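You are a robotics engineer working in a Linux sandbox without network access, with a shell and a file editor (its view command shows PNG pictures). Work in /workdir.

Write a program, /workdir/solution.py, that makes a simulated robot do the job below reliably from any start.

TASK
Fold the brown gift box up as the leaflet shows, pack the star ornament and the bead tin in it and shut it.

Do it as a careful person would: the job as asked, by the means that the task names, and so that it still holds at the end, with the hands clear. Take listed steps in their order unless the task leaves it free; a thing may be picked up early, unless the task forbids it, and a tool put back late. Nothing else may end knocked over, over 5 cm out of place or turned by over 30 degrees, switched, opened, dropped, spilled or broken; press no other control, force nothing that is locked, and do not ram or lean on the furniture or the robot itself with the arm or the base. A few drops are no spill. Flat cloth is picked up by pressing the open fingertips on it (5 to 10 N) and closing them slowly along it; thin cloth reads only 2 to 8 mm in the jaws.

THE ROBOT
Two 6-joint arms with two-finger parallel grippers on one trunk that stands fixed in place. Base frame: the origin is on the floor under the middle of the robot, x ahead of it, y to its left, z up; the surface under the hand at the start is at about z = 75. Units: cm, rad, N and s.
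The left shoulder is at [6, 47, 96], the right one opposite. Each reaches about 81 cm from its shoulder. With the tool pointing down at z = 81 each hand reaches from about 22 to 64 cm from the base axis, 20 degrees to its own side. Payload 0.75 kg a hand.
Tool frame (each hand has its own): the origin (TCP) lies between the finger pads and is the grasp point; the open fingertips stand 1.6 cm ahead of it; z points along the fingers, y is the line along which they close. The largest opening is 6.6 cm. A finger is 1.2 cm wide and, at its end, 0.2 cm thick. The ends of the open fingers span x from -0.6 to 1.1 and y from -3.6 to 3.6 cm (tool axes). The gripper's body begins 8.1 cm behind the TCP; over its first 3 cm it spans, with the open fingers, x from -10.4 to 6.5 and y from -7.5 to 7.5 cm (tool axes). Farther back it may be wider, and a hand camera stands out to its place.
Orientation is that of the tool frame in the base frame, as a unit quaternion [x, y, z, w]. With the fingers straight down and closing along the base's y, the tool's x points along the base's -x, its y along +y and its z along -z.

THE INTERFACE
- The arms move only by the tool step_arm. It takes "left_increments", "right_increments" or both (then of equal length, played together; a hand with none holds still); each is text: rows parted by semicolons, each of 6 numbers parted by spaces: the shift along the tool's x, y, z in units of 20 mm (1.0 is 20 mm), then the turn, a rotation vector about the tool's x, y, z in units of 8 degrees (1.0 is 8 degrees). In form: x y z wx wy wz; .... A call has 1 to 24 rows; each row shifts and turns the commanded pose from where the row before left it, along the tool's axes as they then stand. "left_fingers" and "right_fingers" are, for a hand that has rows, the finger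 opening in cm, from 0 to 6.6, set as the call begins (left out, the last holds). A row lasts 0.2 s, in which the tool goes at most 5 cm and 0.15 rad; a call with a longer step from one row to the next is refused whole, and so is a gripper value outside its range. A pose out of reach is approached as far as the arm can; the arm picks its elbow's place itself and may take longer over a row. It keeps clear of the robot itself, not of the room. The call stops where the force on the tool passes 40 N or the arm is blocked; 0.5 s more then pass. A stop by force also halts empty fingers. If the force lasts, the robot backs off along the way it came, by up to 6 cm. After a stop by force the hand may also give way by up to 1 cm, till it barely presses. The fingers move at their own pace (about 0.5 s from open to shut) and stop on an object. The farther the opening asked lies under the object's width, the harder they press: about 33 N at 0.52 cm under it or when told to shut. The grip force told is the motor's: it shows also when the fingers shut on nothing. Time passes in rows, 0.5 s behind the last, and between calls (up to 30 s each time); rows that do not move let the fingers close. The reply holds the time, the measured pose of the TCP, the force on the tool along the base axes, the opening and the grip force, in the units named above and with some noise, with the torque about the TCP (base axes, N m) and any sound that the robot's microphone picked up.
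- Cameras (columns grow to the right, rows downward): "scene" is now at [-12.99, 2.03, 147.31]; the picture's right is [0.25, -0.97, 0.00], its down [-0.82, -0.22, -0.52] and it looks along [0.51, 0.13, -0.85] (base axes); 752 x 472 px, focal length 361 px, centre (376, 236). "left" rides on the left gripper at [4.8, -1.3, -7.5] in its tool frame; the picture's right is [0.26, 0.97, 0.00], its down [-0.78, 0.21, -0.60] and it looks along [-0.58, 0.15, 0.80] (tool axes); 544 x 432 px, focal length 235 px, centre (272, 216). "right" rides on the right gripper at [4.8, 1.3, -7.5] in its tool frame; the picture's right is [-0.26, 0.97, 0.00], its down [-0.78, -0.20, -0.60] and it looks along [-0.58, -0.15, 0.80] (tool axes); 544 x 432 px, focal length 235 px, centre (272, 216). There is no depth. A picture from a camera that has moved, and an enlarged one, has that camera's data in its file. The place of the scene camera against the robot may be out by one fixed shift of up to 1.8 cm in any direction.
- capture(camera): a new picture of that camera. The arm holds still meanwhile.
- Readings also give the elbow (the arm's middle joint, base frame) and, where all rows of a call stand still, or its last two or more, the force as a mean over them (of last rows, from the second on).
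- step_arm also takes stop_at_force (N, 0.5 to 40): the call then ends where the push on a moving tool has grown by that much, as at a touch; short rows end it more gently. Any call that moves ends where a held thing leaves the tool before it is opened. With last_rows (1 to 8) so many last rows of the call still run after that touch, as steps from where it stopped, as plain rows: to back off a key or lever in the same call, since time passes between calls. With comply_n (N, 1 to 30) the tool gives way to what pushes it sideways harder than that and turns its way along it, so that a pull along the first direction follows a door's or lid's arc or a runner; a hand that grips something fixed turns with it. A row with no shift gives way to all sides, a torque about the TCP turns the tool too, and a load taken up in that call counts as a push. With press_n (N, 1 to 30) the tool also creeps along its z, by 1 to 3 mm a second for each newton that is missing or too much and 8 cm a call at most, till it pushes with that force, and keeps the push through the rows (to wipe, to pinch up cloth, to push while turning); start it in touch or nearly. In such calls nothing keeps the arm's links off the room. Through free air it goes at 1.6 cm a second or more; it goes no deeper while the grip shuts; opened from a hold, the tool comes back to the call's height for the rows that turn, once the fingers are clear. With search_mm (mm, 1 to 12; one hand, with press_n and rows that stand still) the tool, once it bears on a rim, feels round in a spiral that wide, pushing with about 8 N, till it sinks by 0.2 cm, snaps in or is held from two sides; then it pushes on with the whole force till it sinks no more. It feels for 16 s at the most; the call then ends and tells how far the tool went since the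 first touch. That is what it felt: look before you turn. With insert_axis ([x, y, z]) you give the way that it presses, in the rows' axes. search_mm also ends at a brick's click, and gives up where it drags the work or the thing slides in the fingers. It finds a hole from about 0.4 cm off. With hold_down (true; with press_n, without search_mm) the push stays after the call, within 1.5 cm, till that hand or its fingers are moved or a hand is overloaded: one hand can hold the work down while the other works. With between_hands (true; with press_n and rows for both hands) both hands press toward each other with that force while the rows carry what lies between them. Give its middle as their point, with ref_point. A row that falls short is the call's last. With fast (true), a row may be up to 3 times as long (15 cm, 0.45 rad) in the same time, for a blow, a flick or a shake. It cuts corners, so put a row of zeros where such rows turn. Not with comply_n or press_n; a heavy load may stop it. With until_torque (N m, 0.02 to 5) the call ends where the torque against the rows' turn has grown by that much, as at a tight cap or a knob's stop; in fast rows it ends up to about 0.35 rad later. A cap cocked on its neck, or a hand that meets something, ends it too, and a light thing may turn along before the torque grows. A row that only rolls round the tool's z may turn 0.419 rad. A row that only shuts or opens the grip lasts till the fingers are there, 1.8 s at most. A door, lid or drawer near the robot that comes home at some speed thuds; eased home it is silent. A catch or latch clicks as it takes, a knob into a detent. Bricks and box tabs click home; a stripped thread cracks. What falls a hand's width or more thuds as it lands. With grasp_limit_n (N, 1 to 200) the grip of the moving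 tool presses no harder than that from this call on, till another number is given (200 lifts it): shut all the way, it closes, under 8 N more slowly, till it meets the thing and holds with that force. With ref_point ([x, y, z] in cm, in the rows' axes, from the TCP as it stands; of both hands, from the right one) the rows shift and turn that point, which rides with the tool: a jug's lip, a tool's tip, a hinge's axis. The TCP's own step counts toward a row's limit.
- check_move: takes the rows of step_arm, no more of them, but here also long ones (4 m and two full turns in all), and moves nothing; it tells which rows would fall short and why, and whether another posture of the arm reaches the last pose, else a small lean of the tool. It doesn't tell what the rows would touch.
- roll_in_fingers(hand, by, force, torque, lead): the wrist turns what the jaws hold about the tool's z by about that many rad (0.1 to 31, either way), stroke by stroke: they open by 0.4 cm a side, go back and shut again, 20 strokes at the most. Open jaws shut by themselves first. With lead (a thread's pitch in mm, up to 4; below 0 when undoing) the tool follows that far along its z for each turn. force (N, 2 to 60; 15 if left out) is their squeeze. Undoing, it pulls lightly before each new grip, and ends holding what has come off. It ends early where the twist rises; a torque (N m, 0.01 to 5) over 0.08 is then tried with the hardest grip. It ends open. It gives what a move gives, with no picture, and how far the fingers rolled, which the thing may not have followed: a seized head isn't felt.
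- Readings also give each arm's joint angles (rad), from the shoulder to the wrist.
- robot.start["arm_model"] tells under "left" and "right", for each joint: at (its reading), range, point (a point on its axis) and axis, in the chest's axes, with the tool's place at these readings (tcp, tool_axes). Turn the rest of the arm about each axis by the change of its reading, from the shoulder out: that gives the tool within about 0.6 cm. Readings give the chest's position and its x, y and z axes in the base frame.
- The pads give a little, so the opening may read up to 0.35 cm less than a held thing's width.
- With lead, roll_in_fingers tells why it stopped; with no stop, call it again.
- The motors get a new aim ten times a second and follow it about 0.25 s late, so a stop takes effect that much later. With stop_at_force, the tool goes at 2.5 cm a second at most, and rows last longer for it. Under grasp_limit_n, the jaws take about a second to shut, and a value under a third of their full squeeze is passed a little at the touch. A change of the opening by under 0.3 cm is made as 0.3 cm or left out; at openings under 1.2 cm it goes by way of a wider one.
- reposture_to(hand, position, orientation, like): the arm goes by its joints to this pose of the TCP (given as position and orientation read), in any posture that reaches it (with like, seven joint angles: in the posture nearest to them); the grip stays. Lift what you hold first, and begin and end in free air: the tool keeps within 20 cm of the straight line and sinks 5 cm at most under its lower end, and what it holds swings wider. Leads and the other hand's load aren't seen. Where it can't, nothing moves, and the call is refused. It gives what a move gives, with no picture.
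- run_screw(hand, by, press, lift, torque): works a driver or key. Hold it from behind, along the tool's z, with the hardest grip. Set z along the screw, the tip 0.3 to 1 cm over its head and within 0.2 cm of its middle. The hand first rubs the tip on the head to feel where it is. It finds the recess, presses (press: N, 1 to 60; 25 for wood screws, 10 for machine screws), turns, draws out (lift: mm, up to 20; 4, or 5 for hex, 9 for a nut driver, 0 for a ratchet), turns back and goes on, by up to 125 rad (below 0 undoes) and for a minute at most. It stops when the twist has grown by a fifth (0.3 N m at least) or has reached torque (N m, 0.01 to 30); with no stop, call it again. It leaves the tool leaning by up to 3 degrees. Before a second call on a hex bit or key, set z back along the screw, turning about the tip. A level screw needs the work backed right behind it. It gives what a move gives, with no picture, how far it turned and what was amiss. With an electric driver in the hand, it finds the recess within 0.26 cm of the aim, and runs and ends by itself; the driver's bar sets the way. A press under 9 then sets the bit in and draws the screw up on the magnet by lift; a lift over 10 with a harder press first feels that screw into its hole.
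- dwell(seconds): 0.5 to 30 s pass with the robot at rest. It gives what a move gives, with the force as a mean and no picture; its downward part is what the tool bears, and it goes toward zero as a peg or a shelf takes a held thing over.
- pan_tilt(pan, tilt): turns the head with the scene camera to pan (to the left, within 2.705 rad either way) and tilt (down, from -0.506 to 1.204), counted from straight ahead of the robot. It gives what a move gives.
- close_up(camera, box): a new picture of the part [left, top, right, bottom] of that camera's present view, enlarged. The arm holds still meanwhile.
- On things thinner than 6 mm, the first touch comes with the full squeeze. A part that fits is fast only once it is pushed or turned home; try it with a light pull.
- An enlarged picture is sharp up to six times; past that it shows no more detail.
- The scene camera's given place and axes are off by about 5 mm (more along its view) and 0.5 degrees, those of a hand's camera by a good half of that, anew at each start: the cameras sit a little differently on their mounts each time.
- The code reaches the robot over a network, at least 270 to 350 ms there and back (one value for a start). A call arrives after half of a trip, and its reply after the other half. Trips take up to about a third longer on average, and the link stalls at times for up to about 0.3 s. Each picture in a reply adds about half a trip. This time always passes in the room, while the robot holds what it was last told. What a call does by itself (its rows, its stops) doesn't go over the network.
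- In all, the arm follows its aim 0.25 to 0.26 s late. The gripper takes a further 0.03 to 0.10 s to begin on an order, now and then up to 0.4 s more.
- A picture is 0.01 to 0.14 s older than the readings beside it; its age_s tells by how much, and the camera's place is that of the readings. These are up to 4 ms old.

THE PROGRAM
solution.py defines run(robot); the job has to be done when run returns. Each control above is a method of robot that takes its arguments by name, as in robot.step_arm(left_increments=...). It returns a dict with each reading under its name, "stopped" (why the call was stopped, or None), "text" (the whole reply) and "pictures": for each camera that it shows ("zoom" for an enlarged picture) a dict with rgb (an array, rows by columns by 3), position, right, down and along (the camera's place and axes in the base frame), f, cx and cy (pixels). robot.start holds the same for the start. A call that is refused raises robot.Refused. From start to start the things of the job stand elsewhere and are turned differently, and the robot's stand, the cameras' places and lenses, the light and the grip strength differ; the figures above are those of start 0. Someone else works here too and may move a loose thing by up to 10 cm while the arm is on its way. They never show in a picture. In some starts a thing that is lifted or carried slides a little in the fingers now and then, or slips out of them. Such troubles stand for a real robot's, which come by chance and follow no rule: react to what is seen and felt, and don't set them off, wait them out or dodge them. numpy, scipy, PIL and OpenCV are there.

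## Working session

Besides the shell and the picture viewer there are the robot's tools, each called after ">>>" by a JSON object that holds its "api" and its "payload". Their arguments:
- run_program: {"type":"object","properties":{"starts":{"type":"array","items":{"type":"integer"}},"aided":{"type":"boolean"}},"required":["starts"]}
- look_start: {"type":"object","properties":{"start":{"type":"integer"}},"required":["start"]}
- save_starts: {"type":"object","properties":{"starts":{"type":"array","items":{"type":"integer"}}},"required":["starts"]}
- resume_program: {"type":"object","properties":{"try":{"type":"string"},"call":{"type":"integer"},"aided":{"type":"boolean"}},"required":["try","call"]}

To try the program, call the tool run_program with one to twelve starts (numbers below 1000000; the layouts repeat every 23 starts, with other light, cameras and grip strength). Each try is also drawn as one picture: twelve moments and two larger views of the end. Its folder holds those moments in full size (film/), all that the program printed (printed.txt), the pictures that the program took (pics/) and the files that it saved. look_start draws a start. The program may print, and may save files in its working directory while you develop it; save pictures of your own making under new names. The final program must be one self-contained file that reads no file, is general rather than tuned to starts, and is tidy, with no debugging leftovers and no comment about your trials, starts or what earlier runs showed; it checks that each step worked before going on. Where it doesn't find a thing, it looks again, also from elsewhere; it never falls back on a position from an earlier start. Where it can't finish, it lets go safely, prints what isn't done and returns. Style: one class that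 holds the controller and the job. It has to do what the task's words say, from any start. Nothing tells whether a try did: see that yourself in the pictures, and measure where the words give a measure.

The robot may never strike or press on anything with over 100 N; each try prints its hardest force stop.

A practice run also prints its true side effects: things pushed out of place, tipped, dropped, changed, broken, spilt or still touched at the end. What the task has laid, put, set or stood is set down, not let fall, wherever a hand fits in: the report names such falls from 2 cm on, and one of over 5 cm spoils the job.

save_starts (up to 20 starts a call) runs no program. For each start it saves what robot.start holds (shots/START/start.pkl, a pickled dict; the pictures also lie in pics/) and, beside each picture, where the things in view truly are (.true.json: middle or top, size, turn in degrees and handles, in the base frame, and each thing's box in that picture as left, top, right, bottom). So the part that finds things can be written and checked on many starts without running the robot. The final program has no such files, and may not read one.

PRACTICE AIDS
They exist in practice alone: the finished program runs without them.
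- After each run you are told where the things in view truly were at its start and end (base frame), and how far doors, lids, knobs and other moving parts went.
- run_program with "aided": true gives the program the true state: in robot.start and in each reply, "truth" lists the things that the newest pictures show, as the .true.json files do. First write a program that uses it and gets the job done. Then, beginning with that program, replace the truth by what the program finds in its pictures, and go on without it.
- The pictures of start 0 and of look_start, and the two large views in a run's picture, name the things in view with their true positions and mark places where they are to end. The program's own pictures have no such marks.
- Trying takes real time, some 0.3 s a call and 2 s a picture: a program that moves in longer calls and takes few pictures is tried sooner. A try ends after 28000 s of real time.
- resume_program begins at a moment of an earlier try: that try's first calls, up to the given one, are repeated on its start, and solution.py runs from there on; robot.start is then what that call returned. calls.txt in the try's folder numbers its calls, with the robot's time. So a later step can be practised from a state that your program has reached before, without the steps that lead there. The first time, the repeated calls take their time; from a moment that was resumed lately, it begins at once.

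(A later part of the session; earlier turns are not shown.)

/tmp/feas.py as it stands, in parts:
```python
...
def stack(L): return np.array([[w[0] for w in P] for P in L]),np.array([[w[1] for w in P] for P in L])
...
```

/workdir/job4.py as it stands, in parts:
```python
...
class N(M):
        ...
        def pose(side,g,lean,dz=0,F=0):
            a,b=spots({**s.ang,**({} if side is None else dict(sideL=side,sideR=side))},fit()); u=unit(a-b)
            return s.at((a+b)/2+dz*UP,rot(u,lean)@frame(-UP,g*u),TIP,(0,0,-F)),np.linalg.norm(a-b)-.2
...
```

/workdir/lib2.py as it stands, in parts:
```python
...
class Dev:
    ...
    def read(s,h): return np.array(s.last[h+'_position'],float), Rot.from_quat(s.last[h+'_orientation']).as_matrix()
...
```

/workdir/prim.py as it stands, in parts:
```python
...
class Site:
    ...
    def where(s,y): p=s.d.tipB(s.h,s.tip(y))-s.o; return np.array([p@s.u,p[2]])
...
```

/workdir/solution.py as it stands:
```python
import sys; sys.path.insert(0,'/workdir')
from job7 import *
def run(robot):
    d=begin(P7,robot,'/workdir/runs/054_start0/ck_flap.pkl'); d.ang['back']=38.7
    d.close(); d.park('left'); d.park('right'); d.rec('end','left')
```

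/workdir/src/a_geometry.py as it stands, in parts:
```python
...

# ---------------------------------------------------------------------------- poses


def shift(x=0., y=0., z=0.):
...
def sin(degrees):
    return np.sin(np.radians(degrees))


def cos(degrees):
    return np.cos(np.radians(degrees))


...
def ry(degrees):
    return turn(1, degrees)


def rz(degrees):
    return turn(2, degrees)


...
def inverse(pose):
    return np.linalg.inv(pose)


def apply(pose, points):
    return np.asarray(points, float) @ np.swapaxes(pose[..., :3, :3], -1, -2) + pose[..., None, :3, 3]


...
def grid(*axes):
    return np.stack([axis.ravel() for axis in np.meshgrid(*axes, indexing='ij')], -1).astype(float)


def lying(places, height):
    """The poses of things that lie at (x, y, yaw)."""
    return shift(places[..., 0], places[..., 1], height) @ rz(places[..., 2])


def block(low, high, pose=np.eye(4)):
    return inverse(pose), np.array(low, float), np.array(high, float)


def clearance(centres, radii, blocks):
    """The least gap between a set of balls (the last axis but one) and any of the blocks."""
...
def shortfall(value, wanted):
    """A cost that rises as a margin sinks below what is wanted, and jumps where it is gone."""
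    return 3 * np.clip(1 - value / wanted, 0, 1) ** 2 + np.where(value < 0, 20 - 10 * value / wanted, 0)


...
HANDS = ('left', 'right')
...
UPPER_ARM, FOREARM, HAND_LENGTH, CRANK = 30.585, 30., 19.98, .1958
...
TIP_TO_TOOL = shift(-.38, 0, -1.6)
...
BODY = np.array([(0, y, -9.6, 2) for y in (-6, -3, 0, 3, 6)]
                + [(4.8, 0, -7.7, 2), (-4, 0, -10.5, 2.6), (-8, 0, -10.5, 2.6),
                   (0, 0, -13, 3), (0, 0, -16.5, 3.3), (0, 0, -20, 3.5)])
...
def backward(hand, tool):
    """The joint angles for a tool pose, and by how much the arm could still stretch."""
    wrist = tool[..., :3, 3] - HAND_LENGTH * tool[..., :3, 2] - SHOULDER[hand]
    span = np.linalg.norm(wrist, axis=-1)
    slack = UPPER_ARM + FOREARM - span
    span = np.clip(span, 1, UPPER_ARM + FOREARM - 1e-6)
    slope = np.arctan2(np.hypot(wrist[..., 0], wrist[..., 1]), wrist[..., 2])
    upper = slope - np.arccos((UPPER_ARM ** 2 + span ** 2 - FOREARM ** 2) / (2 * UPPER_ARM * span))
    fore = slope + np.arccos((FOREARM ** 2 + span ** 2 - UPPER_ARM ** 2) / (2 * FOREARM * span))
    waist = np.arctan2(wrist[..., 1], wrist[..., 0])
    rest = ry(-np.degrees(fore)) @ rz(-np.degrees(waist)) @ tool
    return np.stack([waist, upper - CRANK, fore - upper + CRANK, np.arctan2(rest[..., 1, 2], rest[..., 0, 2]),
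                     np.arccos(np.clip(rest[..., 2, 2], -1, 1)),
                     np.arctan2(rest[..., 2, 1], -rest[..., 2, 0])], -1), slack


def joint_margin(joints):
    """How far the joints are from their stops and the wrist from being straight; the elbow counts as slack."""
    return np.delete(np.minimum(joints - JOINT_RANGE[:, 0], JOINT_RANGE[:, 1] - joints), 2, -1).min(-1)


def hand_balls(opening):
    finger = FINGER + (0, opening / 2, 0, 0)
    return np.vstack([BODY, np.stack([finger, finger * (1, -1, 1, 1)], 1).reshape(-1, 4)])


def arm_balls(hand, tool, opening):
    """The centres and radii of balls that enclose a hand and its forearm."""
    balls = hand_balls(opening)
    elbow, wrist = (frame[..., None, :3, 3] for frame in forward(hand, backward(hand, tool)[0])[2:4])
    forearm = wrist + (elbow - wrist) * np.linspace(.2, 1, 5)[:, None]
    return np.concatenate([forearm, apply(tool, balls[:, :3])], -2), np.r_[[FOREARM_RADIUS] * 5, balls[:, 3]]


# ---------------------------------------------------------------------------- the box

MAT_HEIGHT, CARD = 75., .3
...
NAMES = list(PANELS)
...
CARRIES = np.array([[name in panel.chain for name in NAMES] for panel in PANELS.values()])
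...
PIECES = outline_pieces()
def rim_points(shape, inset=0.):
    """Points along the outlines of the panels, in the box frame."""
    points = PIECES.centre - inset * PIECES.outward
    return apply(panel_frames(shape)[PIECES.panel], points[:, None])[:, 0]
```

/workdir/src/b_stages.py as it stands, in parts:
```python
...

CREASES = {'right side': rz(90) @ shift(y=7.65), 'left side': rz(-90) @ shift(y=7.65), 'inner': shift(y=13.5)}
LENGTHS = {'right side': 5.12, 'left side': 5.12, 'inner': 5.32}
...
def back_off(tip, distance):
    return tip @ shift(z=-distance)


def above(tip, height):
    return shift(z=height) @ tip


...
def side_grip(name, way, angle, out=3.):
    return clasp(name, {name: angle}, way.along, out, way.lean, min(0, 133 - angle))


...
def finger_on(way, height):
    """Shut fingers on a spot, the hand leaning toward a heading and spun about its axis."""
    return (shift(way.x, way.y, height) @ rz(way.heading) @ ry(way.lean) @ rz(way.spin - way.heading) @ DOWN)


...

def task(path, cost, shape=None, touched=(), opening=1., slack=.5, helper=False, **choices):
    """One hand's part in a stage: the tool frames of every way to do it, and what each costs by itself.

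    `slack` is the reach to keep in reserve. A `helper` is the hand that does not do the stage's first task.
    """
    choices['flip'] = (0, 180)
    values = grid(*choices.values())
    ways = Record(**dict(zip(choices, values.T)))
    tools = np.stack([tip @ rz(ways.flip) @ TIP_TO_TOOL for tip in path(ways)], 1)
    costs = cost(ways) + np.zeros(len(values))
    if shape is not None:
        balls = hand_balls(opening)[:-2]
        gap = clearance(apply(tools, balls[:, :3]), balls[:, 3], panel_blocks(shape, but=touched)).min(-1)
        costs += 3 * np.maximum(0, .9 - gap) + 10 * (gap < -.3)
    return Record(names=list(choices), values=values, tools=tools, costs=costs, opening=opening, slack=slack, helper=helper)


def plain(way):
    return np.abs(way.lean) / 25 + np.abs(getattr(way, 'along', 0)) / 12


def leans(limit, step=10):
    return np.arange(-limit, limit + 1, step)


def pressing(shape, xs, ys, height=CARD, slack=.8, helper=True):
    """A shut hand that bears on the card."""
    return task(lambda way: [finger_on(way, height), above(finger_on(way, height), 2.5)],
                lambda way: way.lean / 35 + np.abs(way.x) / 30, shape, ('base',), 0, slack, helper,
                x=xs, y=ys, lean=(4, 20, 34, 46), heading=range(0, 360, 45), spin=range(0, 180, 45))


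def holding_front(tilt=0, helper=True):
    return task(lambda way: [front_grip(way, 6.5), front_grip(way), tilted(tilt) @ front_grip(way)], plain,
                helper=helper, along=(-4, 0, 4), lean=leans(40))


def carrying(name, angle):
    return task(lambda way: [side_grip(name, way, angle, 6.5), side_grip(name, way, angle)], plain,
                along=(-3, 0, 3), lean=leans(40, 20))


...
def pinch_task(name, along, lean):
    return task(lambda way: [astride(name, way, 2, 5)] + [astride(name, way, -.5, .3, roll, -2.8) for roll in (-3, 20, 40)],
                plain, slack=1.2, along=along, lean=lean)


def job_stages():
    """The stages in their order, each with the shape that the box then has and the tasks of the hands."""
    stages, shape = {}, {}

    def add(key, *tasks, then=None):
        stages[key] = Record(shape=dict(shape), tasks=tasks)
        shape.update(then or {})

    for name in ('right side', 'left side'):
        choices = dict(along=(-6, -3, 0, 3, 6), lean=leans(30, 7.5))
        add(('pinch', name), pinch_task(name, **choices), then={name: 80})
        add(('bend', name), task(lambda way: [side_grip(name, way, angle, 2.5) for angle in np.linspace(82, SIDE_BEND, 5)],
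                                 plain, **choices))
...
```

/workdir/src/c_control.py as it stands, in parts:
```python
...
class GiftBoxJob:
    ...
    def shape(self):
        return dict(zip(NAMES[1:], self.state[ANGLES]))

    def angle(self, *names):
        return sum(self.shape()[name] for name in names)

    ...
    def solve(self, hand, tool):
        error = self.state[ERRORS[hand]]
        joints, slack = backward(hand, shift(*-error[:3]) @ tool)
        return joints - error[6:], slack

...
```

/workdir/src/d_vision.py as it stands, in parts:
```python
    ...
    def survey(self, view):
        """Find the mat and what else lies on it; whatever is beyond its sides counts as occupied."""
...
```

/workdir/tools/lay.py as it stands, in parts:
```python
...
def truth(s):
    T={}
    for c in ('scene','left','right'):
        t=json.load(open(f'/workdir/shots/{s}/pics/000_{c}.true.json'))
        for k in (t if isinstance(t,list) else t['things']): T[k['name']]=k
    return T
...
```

```bash
cd /workdir && cat prim.py dev.py; cat tools/lay.py; cat tools/mock.py; cat tools/mont.py; ls tools shots/0 shots/0/pics runs | head -120
```

```text
from lib2 import *
DOWN=frame([0,0,-1],[0,1,0])
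PARK={'left':[24,36,106],'right':[24,-36,106]}
# crease: centre point, outward dir, panel length, range along the crease
CREASE={'sideL':((7.65,0),(1,0),5.12,6),'sideR':((-7.65,0),(-1,0),5.12,6),'wingL':((7.18,-22.3),(1,0),4.44,2.5),'wingR':((-7.18,-22.3),(-1,0),4.44,2.5),
        'flap':((0,-28.5),(0,-1),4.17,4),'inner':((0,13.5),(0,1),5.32,1.2)}
class Site:
    def __init__(s,d,name,h,pos,phi,g):
        o,u,s.L,_=CREASE[name]; s.d,s.name,s.h,s.phi,s.g,s.pos=d,name,h,phi,g,pos
        s.span={'side':15.7,'wing':14,'flap':13.6,'inne':14.7}[name[:4]]; s.u=np.array([*u,0.]); s.c=np.cross(s.u,UP); s.o=np.array([*o,0.])+pos*s.c
        s.x=.9 if s.R(0)[2,0]<-.02 else -.15 if s.R(0)[2,0]>.02 else .38
    def R(s,r): return rot(s.c,r)@rot(s.u,s.phi)@frame([0,0,-1],s.g*s.u)
    def tip(s,y): return [s.x,s.g*y,1.6]
    def at(s,a,z,r,y,F=0): return s.d.at(s.o+a*s.u+z*UP,s.R(r),s.tip(y),(0,0,-F))
    def where(s,y): p=s.d.tipB(s.h,s.tip(y))-s.o; return np.array([p@s.u,p[2]])
    def bent(s,t,r=1.): a=np.radians(t); return s.at(r*np.cos(np.pi-a),.15+r*np.sin(a),t-90,0) if False else s.at(r*np.cos(a),.15+r*np.sin(a),t-90,0)
class Job(Dev):
    def margin(s,h,poses):
        m=9; q0=None
        for w in poses:
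            q,slack=s.ik(h,w[0],w[1]); wrist=w[0]-12*w[1][:,2]
            if q0 is not None and np.abs(q-q0).max()>3.3: m=min(m,-1)
            q0=q
            m=min(m,(slack-.5)/8,q[4]-.3,(q-arm.LIMITS[:,0]).min()-.04,(arm.LIMITS[:,1]-q).min()-.04,max(wrist[0]-26,wrist[2]-87.5)/8)
        return m
    def site(s,name,rho,hands=HANDS):
        best=None
        for h in hands:
            for g in (1,-1):
                for pos in np.linspace(-1,1,5)*CREASE[name][3]:
                    for phi in range(-25,26,5):
                        S=Site(s,name,h,pos,phi,g); m=s.margin(h,[S.at(-.5,.3,-3,-3.3),S.at(-.5,.8,rho,-3.3),S.at(0,9,0,0)])
                        cost=abs(phi)/20+abs(pos)/12+30*max(0,.1-m)+.3*abs(s.ik(h,*S.at(0,1,0,0)[:2])[0][5])
                        if best is None or cost<best[0]: best=cost,m,S
        S=best[2]; print(name,'site',S.h,S.pos,S.phi,S.g,'margin %.2f'%best[1]); return S
    def travel(s,h,w,z=92,f=None):
        """joint-space transfer above height z"""
        p,R=s.goal(h); way=[]
        if p[2]<z-1:
            for k in (1,.6,.3):
                up=p+UP*(z-p[2])*k
                if s.margin(h,[(up,R)])>0: way.append((up,R)); p=up; break
        qa=s.ik(h,p,R)[0]; top=w[0]+UP*max(0,z-w[0][2])
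        if s.margin(h,[(top,w[1])])<0: top=w[0]+UP*max(0,z-w[0][2])*.4
        qb=s.ik(h,top,w[1])[0]; n=int(np.ceil(np.linalg.norm(qb-qa)/.115))+1
        way+=[s.fk(h,qa+(qb-qa)*k/n) for k in range(1,n+1)]+[w]
        s.go(h,*way,f=f,free=True,step=4.4,turn=7.6)
    def park(s,h): s.travel(h,(np.array(PARK[h],float),DOWN))
    def pinch(s,S,rho,press=22,N=15,tilt=-2.4):
        h=S.h; L=S.L; t=np.radians(s.ang.get(S.name,0)); L=S.L*np.cos(t); w=min(6.6,L+1.2); a=-.55
        s.travel(h,S.at(a,3,tilt,-w/2),f=6.6); s.locate(h)
        s.settle(h,S.at(a,1.1,tilt,-w/2),f=w)
        s.go(h,S.at(a,.3,tilt,-w/2),S.at(a,.3,tilt,-w/2,press),step=.5)
        w2=L+.35; m=(w-w2)/2
        s.go(h,*[S.at(a+m,.3,tilt,-w2/2,press)]*6,*[S.at(a+m,.3+max(r,0)*.004,r,-w2/2,press) for r in np.linspace(tilt,rho,8)[1:]],f=0,grasp_limit_n=N)
        s.rec('rolled',h)
        s.go(h,*[S.at(a+m,.8,rho,-w2/2)]*2,S.at(a,4,0,-3.3),f=6.6,free=True); s.rec('rest',h)
    def gather(s,S):
        h=S.h; s.locate(h); t=np.radians(s.ang[S.name]); ex=S.L*np.cos(t); ez=S.L*np.sin(t); w=ex+1.2
        s.settle(h,S.at(ex+.7,ez+.8,-2,w/2),f=w)
        s.go(h,S.at(ex+.7,.1,-2,w/2,3),S.at(ex+.7,.1,-2,w/2,3),step=.7)
        s.go(h,S.at(ex/2,.2,0,0,3),f=ex)
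        s.grip(h,0,3,grasp_limit_n=200); top=S.L-ez+.1
        s.go(h,*[S.at(a*S.L/5.12,z*top,0,0) for z,a in ((.2,3),(.4,2.8),(.6,2.3),(.75,1.5),(.85,.5),(.9,0))],step=.5); s.rec('gathered',h)
        return S.where(0)[1]
    def crush(s,S,r,t1=135,t2=178):
        h=S.h
        s.go(h,*[S.bent(x,r) for x in np.linspace(90,t1,7)]); s.rec('bent',h)
        w=2.2; k=.0058*S.span/15.7
        def P(t,rho):
            a=np.radians(t); F=k*(.47*t+3)/r*100
            return S.at(r*np.cos(a)+.15*np.sin(a),.15+r*np.sin(a)-.15*np.cos(a),rho,w/2,F)
        s.go(h,P(t1+8,t1-90),f=w,step=9,turn=9); s.rec('opened',h)
        s.go(h,*[P(t,rho) for t,rho in zip(np.linspace(t1+8,155,4),np.linspace(t1-90,15,4))]); s.rec('over',h)
        s.go(h,*[P(t,rho) for t,rho in zip(np.linspace(155,t2,4),np.linspace(15,0,4))]); s.rec('flat',h)
        s.go(h,*[S.at(r*np.cos(a)+.3,.5+r*np.sin(a),0,w/2) for a in np.radians([160,140,120])],S.at(1.5,6.5,0,w/2),free=True); s.rec('rest',h)
from prim import *
import os
class Count:
    def __init__(s,r,n=0): s._r=r; s.n=n; s.start=r.start; s.Refused=r.Refused
    def __getattr__(s,k):
        f=getattr(s._r,k)
        def g(**a): s.n+=1; return f(**a)
        return g
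def begin(cls,robot,ck=None):
    d=cls(Count(robot))
    if ck:
        st=pickle.load(open(ck,'rb')); d.r.n=st.pop('calls'); d.__dict__.update(st)
    else:
        for k in HANDS: d.calib(k,robot.start['pictures'][k])
        d.angles(); d.setbox()
    return d
def ckpt(d,name):
    st={k:v for k,v in d.__dict__.items() if k not in ('r','log')}; st['last']={k:v for k,v in d.last.items() if k!='pictures'}; st['calls']=d.r.n
    pickle.dump(st,open(f'ck_{name}.pkl','wb')); print('CKPT',name,'call',d.r.n,'t',d.last['time_s'])
import sys,json,pickle; sys.path.insert(0,'/workdir')
from lib import *
def truth(s):
    T={}
    for c in ('scene','left','right'):
        t=json.load(open(f'/workdir/shots/{s}/pics/000_{c}.true.json'))
        for k in (t if isinstance(t,list) else t['things']): T[k['name']]=k
    return T
if __name__=='__main__':
  for s in range(23):
    T=truth(s); b=T['brown gift box']; B=BX.pose2(*b['centre'][:2],(b['yaw']-180+180)%360-180)
    st=pickle.load(open(f'shots/{s}/start.pkl','rb')); K={h:Kin(st,h) for h in ('left','right')}
    sh={h:K[h].pt[1] for h in K}
    def D(p): w=B[0]@np.array([*p,0])+B[1]; return '%2.0f/%2.0f'%tuple(np.linalg.norm((w-sh[h])[:2]) for h in ('left','right'))
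    inB=lambda n:np.round((B[0].T@(np.array(T[n]['centre'])-B[1]))[:2]).astype(int) if n in T else None
    print(s,b['centre'][:2],round((b['yaw'])%360-180),'near',D((-10,0)),'far',D((10,0)),'inner',D((0,16)),'fearL',D((7,10)),'bearL',D((7,-10)),'wingL',D((9,-21)),'flap',D((0,-30)),'board',inB('ornament board'),round(T.get('ornament board',b)['yaw']-b['yaw'])%180,'star',inB('star ornament'),'tin',inB('bead tin'),'dab',inB('paint dabber'),[inB(n) for n in T if 'beaker' in n])
"""kinematic dry run: python tools/mock.py start"""
import sys,os,pickle,json,runpy; sys.path.insert(0,'/workdir')
import numpy as np
from scipy.spatial.transform import Rotation as Rot
from tools.lay import truth
class Robot:
    class Refused(Exception): pass
    def __init__(s,n):
        s.start=pickle.load(open(f'/workdir/shots/{n}/start.pkl','rb')); s.T=list(truth(n).values()); s.start['truth']=s.T
        s.now={k:v for k,v in s.start.items() if k!='pictures'}; s.now['text']='time_s'; s.t=0
    def step_arm(s,**a):
        for h in ('left','right'):
            if h+'_increments' in a:
                p=np.array(s.now[h+'_position']); R=Rot.from_quat(s.now[h+'_orientation']); rows=a[h+'_increments'].split(';'); assert len(rows)<=24
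                for r in rows:
                    v=np.array(r.split(),float); assert np.linalg.norm(v[:3])<2.5 and np.linalg.norm(v[3:])*8<8.59
                    p=p+R.apply(2*v[:3]); R=R*Rot.from_rotvec(np.radians(8*v[3:]))
                s.now[h+'_position']=p.tolist(); s.now[h+'_orientation']=R.as_quat().tolist()
                if h+'_fingers' in a: assert 0<=a[h+'_fingers']<=6.6; s.now[h+'_opening']=max(.2,a[h+'_fingers'])
        s.t+=len(rows)*.2+.85; return dict(s.now)
    def capture(s,camera): s.t+=.5; return dict(s.now,pictures={camera:s.start['pictures'][camera]})
    def dwell(s,seconds): s.t+=seconds; return dict(s.now)
if __name__=='__main__':
    import lib2; os.makedirs('/tmp/mock',exist_ok=True); os.chdir('/tmp/mock')
    lib2.Dev.locate=lambda s,*a,**k:s.ang.update({k:0 for k in lib2.BX.PANELS if k not in s.ang})
    def rec(s,tag,h):
        v={'rolled':25,'gathered':51,'top':82}.get(tag)
        f=sys._getframe(1).f_locals; name=f['S'].name if 'S' in f else f.get('name')
        if v: s.ang[name]=v
    lib2.Dev.rec=rec
    for n in sys.argv[1:]:
        r=Robot(int(n)); runpy.run_path('/workdir/solution.py')['run'](r); print('time',r.t)
import sys
from PIL import Image
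# usage: mont.py out ncols [rot] files...
out=sys.argv[1]; n=int(sys.argv[2]); fs=sys.argv[3:]
rot=0
if fs[0]=='rot': rot=180; fs=fs[1:]
a=[Image.open(f).convert('RGB').rotate(rot) for f in fs]
w=max(i.width for i in a); h=max(i.height for i in a)
im=Image.new('RGB',(w*n,h*((len(a)+n-1)//n)))
for k,i in enumerate(a): im.paste(i,((k%n)*w,(k//n)*h))
im.save(out)
runs:
003_start0
004_start0
005_start0
006_start0
007_start0
008_start0
009_start0
010_start0
011_start0
012_start0
013_start0
014_start0
015_start0
015_start124
015_start249
016_start0
016_start20
017_start0
018_start0
019_start0
020_start0
021_start0
022_start0
023_start0
024_start0
025_start0
026_start0
027_start0
028_start0
029_start0
030_start0
031_start0
032_start0
033_start0
034_start0
035_start0
036_start0
037_start0
038_start0
039_start0
040_start0
041_start0
042_start0
043_start0
044_start0
045_start0
046_start0
047_start0
048_start0
049_start0
050_start0
051_start0
052_start0
053_start0
054_start0
055_start0
056_start0

shots/0:
pics
start.pkl

shots/0/pics:
000_left.json
000_left.png
000_left.true.json
000_right.json
000_right.png
000_right.true.json
000_scene.json
000_scene.png
000_scene.true.json

tools:
__pycache__
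build.py
geo.py
lay.py
mk.py
mock.py
mont.py
out.sh
ov.py
rect.py
tips.py
top.py
```

View /workdir/start0/pics/000_scene.png

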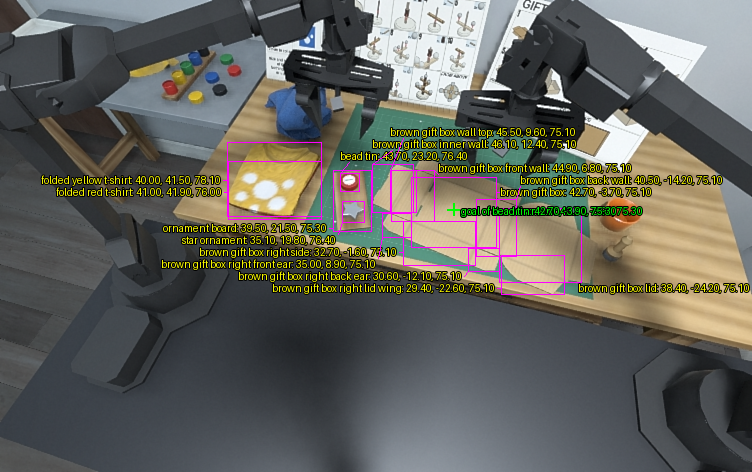

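```bash
cd /workdir && python - <<'EOF'
import re
p='src/a_geometry.py'; s=open(p).read()
old=s[s.index("    rest = ry(-np.degrees(fore))"):s.index("def joint_margin")]
new='''    x, y, z = np.moveaxis(tool[..., :3, :3], (-2, -1), (0, 1))
    x, y = np.cos(waist) * x + np.sin(waist) * y, np.cos(waist) * y - np.sin(waist) * x
    x, z = np.cos(fore) * x - np.sin(fore) * z, np.sin(fore) * x + np.cos(fore) * z
    return np.stack([waist, upper - CRANK, fore - upper + CRANK, np.arctan2(y[2], x[2]),
                     np.arccos(np.clip(z[2], -1, 1)), np.arctan2(z[1], -z[0])], -1), slack


'''
s=s.replace(old,new)
s=s.replace('''def block(low''','''def place_of(pose):
    return np.array([pose[0, 3], pose[1, 3], np.degrees(np.arctan2(pose[1, 0], pose[0, 0]))])


def block(low''')
s=s.replace('''    return 3 * np.clip(1 - value / wanted, 0, 1) ** 2 + np.where(value < 0, 20 - 10 * value / wanted, 0)''','''    return 3 * np.clip(1 - value / wanted, 0, 1) ** 2 + np.where(value < 0, BARRED - 10 * value / wanted, 0)''')
s=s.replace('''# ---------------------------------------------------------------------------- poses

''','''# ---------------------------------------------------------------------------- poses and margins

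BARRED = 20  # the cost of what cannot be done

''')
open(p,'w').write(s)

p='src/b_stages.py'; s=open(p).read()
s=s.replace('''def task(path, cost, shape=None, touched=(), opening=1., slack=.5, helper=False, **choices):
    """One hand's part in a stage: the tool frames of every way to do it, and what each costs by itself.

    `slack` is the reach to keep in reserve. A `helper` is the hand that does not do the stage's first task.
    """''','''def task(path, cost, shape=None, touched=(), opening=1., slack=.5, **choices):
    """One hand's part in a stage: the tool frames of every way to do it, and what each costs by itself.

    The hand has to keep clear of a box of this `shape`, and to keep `slack` of its reach in reserve.
    """''')
s=s.replace('''    costs = cost(ways) + np.zeros(len(values))
''','''    costs = cost(ways) + shortfall((apply(tools, BODY[:, :3])[..., 2] - BODY[:, 3]).min((1, 2)) - .5, 2.5)
''')
s=s.replace('''    return Record(names=list(choices), values=values, tools=tools, costs=costs, opening=opening, slack=slack, helper=helper)''','''    return Record(names=list(choices), values=values, tools=tools, costs=costs, opening=opening, slack=slack)''')
s=s.replace('''def pressing(shape, xs, ys, height=CARD, slack=.8, helper=True):
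    """A shut hand that bears on the card."""
    return task(lambda way: [finger_on(way, height), above(finger_on(way, height), 2.5)],
                lambda way: way.lean / 35 + np.abs(way.x) / 30, shape, ('base',), 0, slack, helper,
''','''def pressing(shape, xs, ys, height=CARD, slack=1.):
    """A shut hand that bears on the card."""
    return task(lambda way: [finger_on(way, height)], lambda way: way.lean / 35 + np.abs(way.x) / 30, shape, ('base',), 0, slack,
''')
s=s.replace('''def holding_front(tilt=0, helper=True):''','''def holding_front(tilt=0):''')
s=s.replace('''                helper=helper, along=(-4, 0, 4), lean=leans(40))''','''                along=(-4, 0, 4), lean=leans(40))''')
s=s.replace("plain, slack=1.2, along=along, lean=lean)","plain, opening=6, slack=1.2, along=along, lean=lean)")
s=s.replace(", helper=True","")
s=s.replace('''    """The stages in their order, each with the shape that the box then has and the tasks of the hands."""''','''    """The stages in their order, each with the shape that the box then has and the tasks of the hands.

    One hand leads with the first task. The other does the second meanwhile, and a third once the first has ended.
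    """''')
s=s.replace("stages[key] = Record(shape=dict(shape), tasks=tasks)","stages[key] = Record(shape=dict(shape), tasks=tasks, used=np.zeros((2, len(tasks[0].costs))))")
open(p,'w').write(s)
EOF
cat > src/e_planner.py <<'EOF'

    # ------------------------------------------------------------------------ the planner

    def strain(self, hand, places, task, obstacles=None):
        """What each way of doing a task costs a hand, with the box at each of the places."""
        balls, costs = hand_balls(task.opening), []
        for some in np.array_split(places, task.tools.size * len(places) // 500000 + 1):
            tools = lying(some, MAT_HEIGHT)[:, None, None] @ task.tools
            joints, slack = self.solve(hand, tools)
            cost = (task.costs + shortfall(joint_margin(joints).min(-1) - .03, .25) + shortfall(slack.min(-1) - task.slack, 2.5)
                    + .1 * np.abs(joints[..., 5]).max(-1) + BARRED * (np.abs(np.diff(joints, axis=-2)) > 3.3).any((-1, -2))
                    + BARRED * ((tools[..., 0, 3] < self.mat[0, 0]) & (tools[..., 2, 3] < MAT_HEIGHT + 3)).any(-1))
            viable = cost < BARRED
            gap = clearance(apply(tools[viable], balls[:, :3]), balls[:, 3], obstacles or self.obstacles)
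            cost[viable] += shortfall(gap.min(-1) + .2, 1.5)
            costs.append(cost)
        return np.vstack(costs)

    def crowding(self, places, shape):
        """What it costs that the box comes near other things, or that its body leaves the mat."""
        rim = apply(lying(places, MAT_HEIGHT), rim_points(shape))
        body = ~CARRIES[PIECES.panel, NAMES.index('lid')]
        return (shortfall(clearance(rim, 0, self.obstacles) - .3, 1.2)
                + shortfall(rim[..., body, 0].min(-1) - self.mat[0, 0] + 2, 1.5))

    def passage(self):
        """What it costs to slide the box to each of the places."""
        here = self.state[PLACE]
        costs = self.crowding(np.linspace(here, self.places, 6), self.shape())
        return np.maximum(0, costs[1:].max(0) - costs[0]) + np.linalg.norm((self.places - here) / (40, 40, 120), axis=1)

    def weigh(self, key, places):
        """The cost of a stage for each place of the box, leading hand and way, and the other hand's best ways."""
        first, *others = self.stages[key].tasks
        costs = np.stack([self.strain(hand, places, first) for hand in HANDS], 1)
        partners = np.zeros((len(others),) + costs.shape, np.int16)
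        middle = lying(places.mean(0), MAT_HEIGHT)
        for lead, (hand, other) in enumerate((HANDS, HANDS[::-1])):
            for number, task in enumerate(others):
                helping = self.strain(other, places, task)
                mine, theirs = (part.min(0) < part.min() + 6 for part in (costs[:, lead], helping))
                clash = shortfall(arm_gaps(arm_balls(hand, middle @ first.tools[mine, -number:], first.opening),
                                           arm_balls(other, middle @ task.tools[theirs], task.opening)) + 1, 4)
                costs[:, lead, ~mine] += BARRED
                for row, offers in enumerate(helping[:, theirs]):
                    costs[row, lead, mine] += (clash + offers).min(1)
                    partners[number, row, lead, mine] = np.flatnonzero(theirs)[(clash + offers).argmin(1)]
        return costs, partners

    def plan(self):
        """Work out, from the last stage backward, what each place of the box is worth for the rest of the job."""
        (near, right), (_, left) = self.mat
        places = grid(np.arange(near + 7, near + 25, 2), np.arange(max(right + 15, -28), min(left - 15, 28), 1.5),
                      180 * round(self.state[2] / 180) + np.arange(-37.5, 55, 7.5))
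        crowding = {key: self.crowding(places, stage.shape) for key, stage in self.stages.items()}
        self.places = places[np.min(list(crowding.values()), 0) < BARRED]
        later = np.zeros(len(self.places))
        for key, stage in reversed(self.stages.items()):
            crowding = self.crowding(self.places, stage.shape)
            stage.later, stage.table = later, np.full((len(self.places),) + stage.used.shape, 3. * BARRED)
            stage.table[crowding < BARRED] = self.weigh(key, self.places[crowding < BARRED])[0]
            stage.table += crowding[:, None, None]
            worth = stage.table.min((1, 2)) + later
            later = np.minimum(worth - worth.min(), MOVE_COST)

    def choose(self, key, extra=0., held=None):
        """The hands and ways for a stage with the box where it is, and their cost; a way once used loses favour."""
        stage = self.stages[key]
        costs, partners = self.weigh(key, self.state[None, PLACE])
        costs = costs[0] + extra + stage.used
        lead, option = held.index if held else np.unravel_index(costs.argmin(), costs.shape)
        ways = [way_of(stage.tasks[0], lead, option)]
        ways += [way_of(task, 1 - lead, partner[0, lead, option]) for task, partner in zip(stage.tasks[1:], partners)]
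        return ways, costs[lead, option]

    def begin(self, key, extra=0.):
        """Move the box first if that pays, then share the stage's tasks out between the hands."""
        stage = self.stages[key]
        worth = (stage.table + extra).min((1, 2)) + stage.later
        for price in (MOVE_COST, 3 * MOVE_COST, BARRED, None):
            ways, cost = self.choose(key, extra)
            nearest = np.linalg.norm((self.places - self.state[PLACE]) / (1, 1, 4), axis=1).argmin()
            if price is None or not self.move_box(worth, cost + stage.later[nearest] - price):
                break
        stage.used[ways[0].index] += .5
        return ways

    def move_box(self, worth, bid):
        """Take the box by a standing wall to a better place, if there is one that is worth less than the bid."""
        walls = ['front'] if self.locked() else [name for name in ('right side', 'left side') if self.angle(name) > 62]
        if worth.min() >= bid or not walls:
            return False
        self.survey()
        worth, offers = worth + self.passage(), []
        for name in walls:
            grips = holding_front() if name == 'front' else carrying(name, self.angle(name))
            for lead, hand in enumerate(HANDS):
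                effort = np.maximum(self.strain(hand, self.places, grips), self.strain(hand, self.state[None, PLACE], grips))
                costs = (worth[:, None] + effort / 3 + BARRED * (effort > BARRED)).min(0)
                offers.append((costs.min(), name, way_of(grips, lead, costs.argmin())))
        cost, name, way = min(offers, key=lambda offer: offer[0])
        if cost >= bid + 1:
            return False
        if name == 'front':
            self.hold_front(way)
        else:
            self.take(way, lambda: side_grip(name, way, self.angle(name)))
        self.haul(way.hand, worth - self.passage())
        self.review()
        return True

    def haul(self, hand, worth, lift=.3):
        """Slide the box, held by a wall, to the best of the places that this grip can take it to."""
        tip, here = self.tip(hand), self.state[PLACE].copy()
        tool = tip @ rz(self.arms[hand].flip) @ TIP_TO_TOOL
        grip = Record(tools=np.array([[tool, back_off(tool, 4)]]), costs=0, opening=1, slack=.5)
        effort = self.strain(hand, self.places, grip)[:, 0]
        swing = np.abs(self.solve(hand, lying(self.places, MAT_HEIGHT) @ tool)[0] - self.arms[hand].aim).max(1)
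        there = self.places[np.argmin(worth + self.passage() + effort / 3 + BARRED * ((effort > BARRED) | (swing > 2.5)))]
        path = inverse(self.box()) @ lying(np.linspace(here, there, 4), MAT_HEIGHT) @ tip
        try:
            self.go(hand, *above(path, lift), path[-1], pace=1.5, swing=4)
        finally:
            moved = inverse(self.box()) @ self.tool(hand, self.arms[hand].aim) @ inverse(tool)
            self.state[PLACE] = np.r_[place_of(self.box() @ moved)[:2], here[2] + place_of(moved)[2]]
EOF
python - <<'EOF'
p='/workdir/src/a_geometry.py'; s=open(p).read()
s=s.replace('''# ---------------------------------------------------------------------------- the box
''','''def arm_gaps(mine, theirs):
    """The least gap between each of one arm's paths and each of the other's, both given as balls."""
    (centres, radii), (others, other_radii) = mine, theirs
    gaps = []
    for path in centres:
        distances = cdist(path.reshape(-1, 3), others.reshape(-1, 3)).reshape(path.shape[:2] + others.shape[:3])
        gaps.append(((distances.min(0) - radii[:, None, None, None]).min(0) - other_radii).min((1, 2)))
    return np.array(gaps)


# ---------------------------------------------------------------------------- the box
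''')
open(p,'w').write(s)
p='/workdir/src/b_stages.py'; s=open(p).read()
s=s.replace('''def plain(way):''','''def way_of(task, lead, option):
    return Record(hand=HANDS[lead], index=(lead, option), **dict(zip(task.names, task.values[option])))


def plain(way):''')
open(p,'w').write(s)
EOF
python - <<'EOF'
import sys; sys.path.insert(0,'/workdir')
from tools.lay import truth
T=truth(0)
for k,v in T.items(): print(k,{a:b for a,b in v.items() if a!='name'})
EOF
```

```text
brown gift box {'centre': [42.7, -3.7, 75.1], 'size': [15.3, 16.3, 0.3], 'yaw': 168.0, 'tilt': 0, 'foot_top_z': [75.0, 75.3], 'box': [263, 113, 365, 197]}
star ornament {'centre': [35.1, 19.8, 76.4], 'size': [5.5, 5.2, 1.7], 'yaw': -58.0, 'tilt': 0, 'foot_top_z': [75.6, 77.3], 'box': [446, 56, 493, 101]}
brown gift box inside {'top': [42.7, -3.9, 75.3], 'size': [12.6, 12.6], 'yaw': 168.0}
bead tin {'centre': [43.7, 23.2, 76.4], 'size': [4.8, 4.8, 1.7], 'yaw': -68.0, 'tilt': 0, 'foot_top_z': [75.6, 77.3], 'box': [461, 113, 501, 146]}
brown gift box right back ear {'centre': [30.6, -12.1, 75.1], 'handles': [[30.5, -14.3, 75.1]], 'moves': 'turns', 'axis': [-0.98, 0.21, 0.0], 'pivot': [31.1, -9.3, 75.1], 'now': 0.0, 'shut_open': [90.0, 0.0], 'box': [226, 84, 265, 118]}
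ornament board {'centre': [39.5, 21.5, 75.3], 'size': [8.0, 18.0, 0.6], 'yaw': -68.0, 'tilt': 0, 'foot_top_z': [75.0, 75.6], 'box': [428, 24, 508, 157]}
brown gift box right side {'centre': [32.7, -1.6, 75.1], 'moves': 'turns', 'axis': [0.21, 0.98, 0.0], 'pivot': [35.3, -2.2, 75.1], 'now': -0.0, 'shut_open': [90.0, 0.0], 'box': [262, 77, 370, 119]}
brown gift box right front ear {'centre': [35.0, 8.9, 75.1], 'handles': [[35.9, 11.0, 75.1]], 'moves': 'turns', 'axis': [0.98, -0.21, 0.0], 'pivot': [34.3, 6.0, 75.1], 'now': -0.0, 'shut_open': [90.0, 0.0], 'box': [363, 77, 409, 111]}
brown gift box back wall {'centre': [40.5, -14.2, 75.1], 'moves': 'turns', 'axis': [-0.98, 0.21, 0.0], 'pivot': [41.1, -11.7, 75.1], 'now': -0.0, 'shut_open': [90.0, 0.0], 'box': [232, 118, 269, 197]}
brown gift box inner wall {'centre': [46.1, 12.4, 75.1], 'handles': [[46.5, 14.0, 75.1]], 'moves': 'turns', 'axis': [0.98, -0.21, 0.0], 'pivot': [45.6, 9.9, 75.1], 'now': 0.0, 'shut_open': [90.0, 0.0], 'box': [391, 113, 433, 153]}
brown gift box right lid wing {'centre': [29.4, -22.6, 75.1], 'handles': [[27.7, -23.5, 75.1]], 'moves': 'turns', 'axis': [0.21, 0.98, 0.0], 'pivot': [31.4, -22.7, 75.1], 'now': 0.0, 'shut_open': [90.0, 0.0], 'box': [146, 96, 229, 127]}
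brown gift box wall top {'centre': [45.5, 9.6, 75.1], 'moves': 'turns', 'axis': [0.98, -0.21, 0.0], 'pivot': [45.5, 9.2, 75.1], 'now': -0.0, 'shut_open': [90.0, 0.0], 'box': [388, 113, 402, 151]}
brown gift box front wall {'centre': [44.9, 6.8, 75.1], 'moves': 'turns', 'axis': [0.98, -0.21, 0.0], 'pivot': [44.4, 4.3, 75.1], 'now': -0.0, 'shut_open': [90.0, 0.0], 'box': [350, 111, 398, 194]}
folded yellow t-shirt {'centre': [40.0, 41.5, 78.1], 'size': [18.9, 22.9, 2.1], 'yaw': -89.0, 'tilt': 0, 'foot_top_z': [77.1, 79.2], 'box': [539, 139, 544, 151]}
brown gift box lid {'centre': [38.4, -24.2, 75.1], 'moves': 'turns', 'axis': [-0.98, 0.21, 0.0], 'pivot': [40.0, -16.7, 75.1], 'now': 0.0, 'shut_open': [90.0, 0.0], 'box': [143, 122, 244, 197]}
folded red t-shirt {'centre': [41.0, 41.9, 76.0], 'size': [18.9, 22.9, 2.1], 'yaw': -91.0, 'tilt': 0, 'foot_top_z': [74.8, 77.2], 'box': [529, 118, 544, 146]}
```

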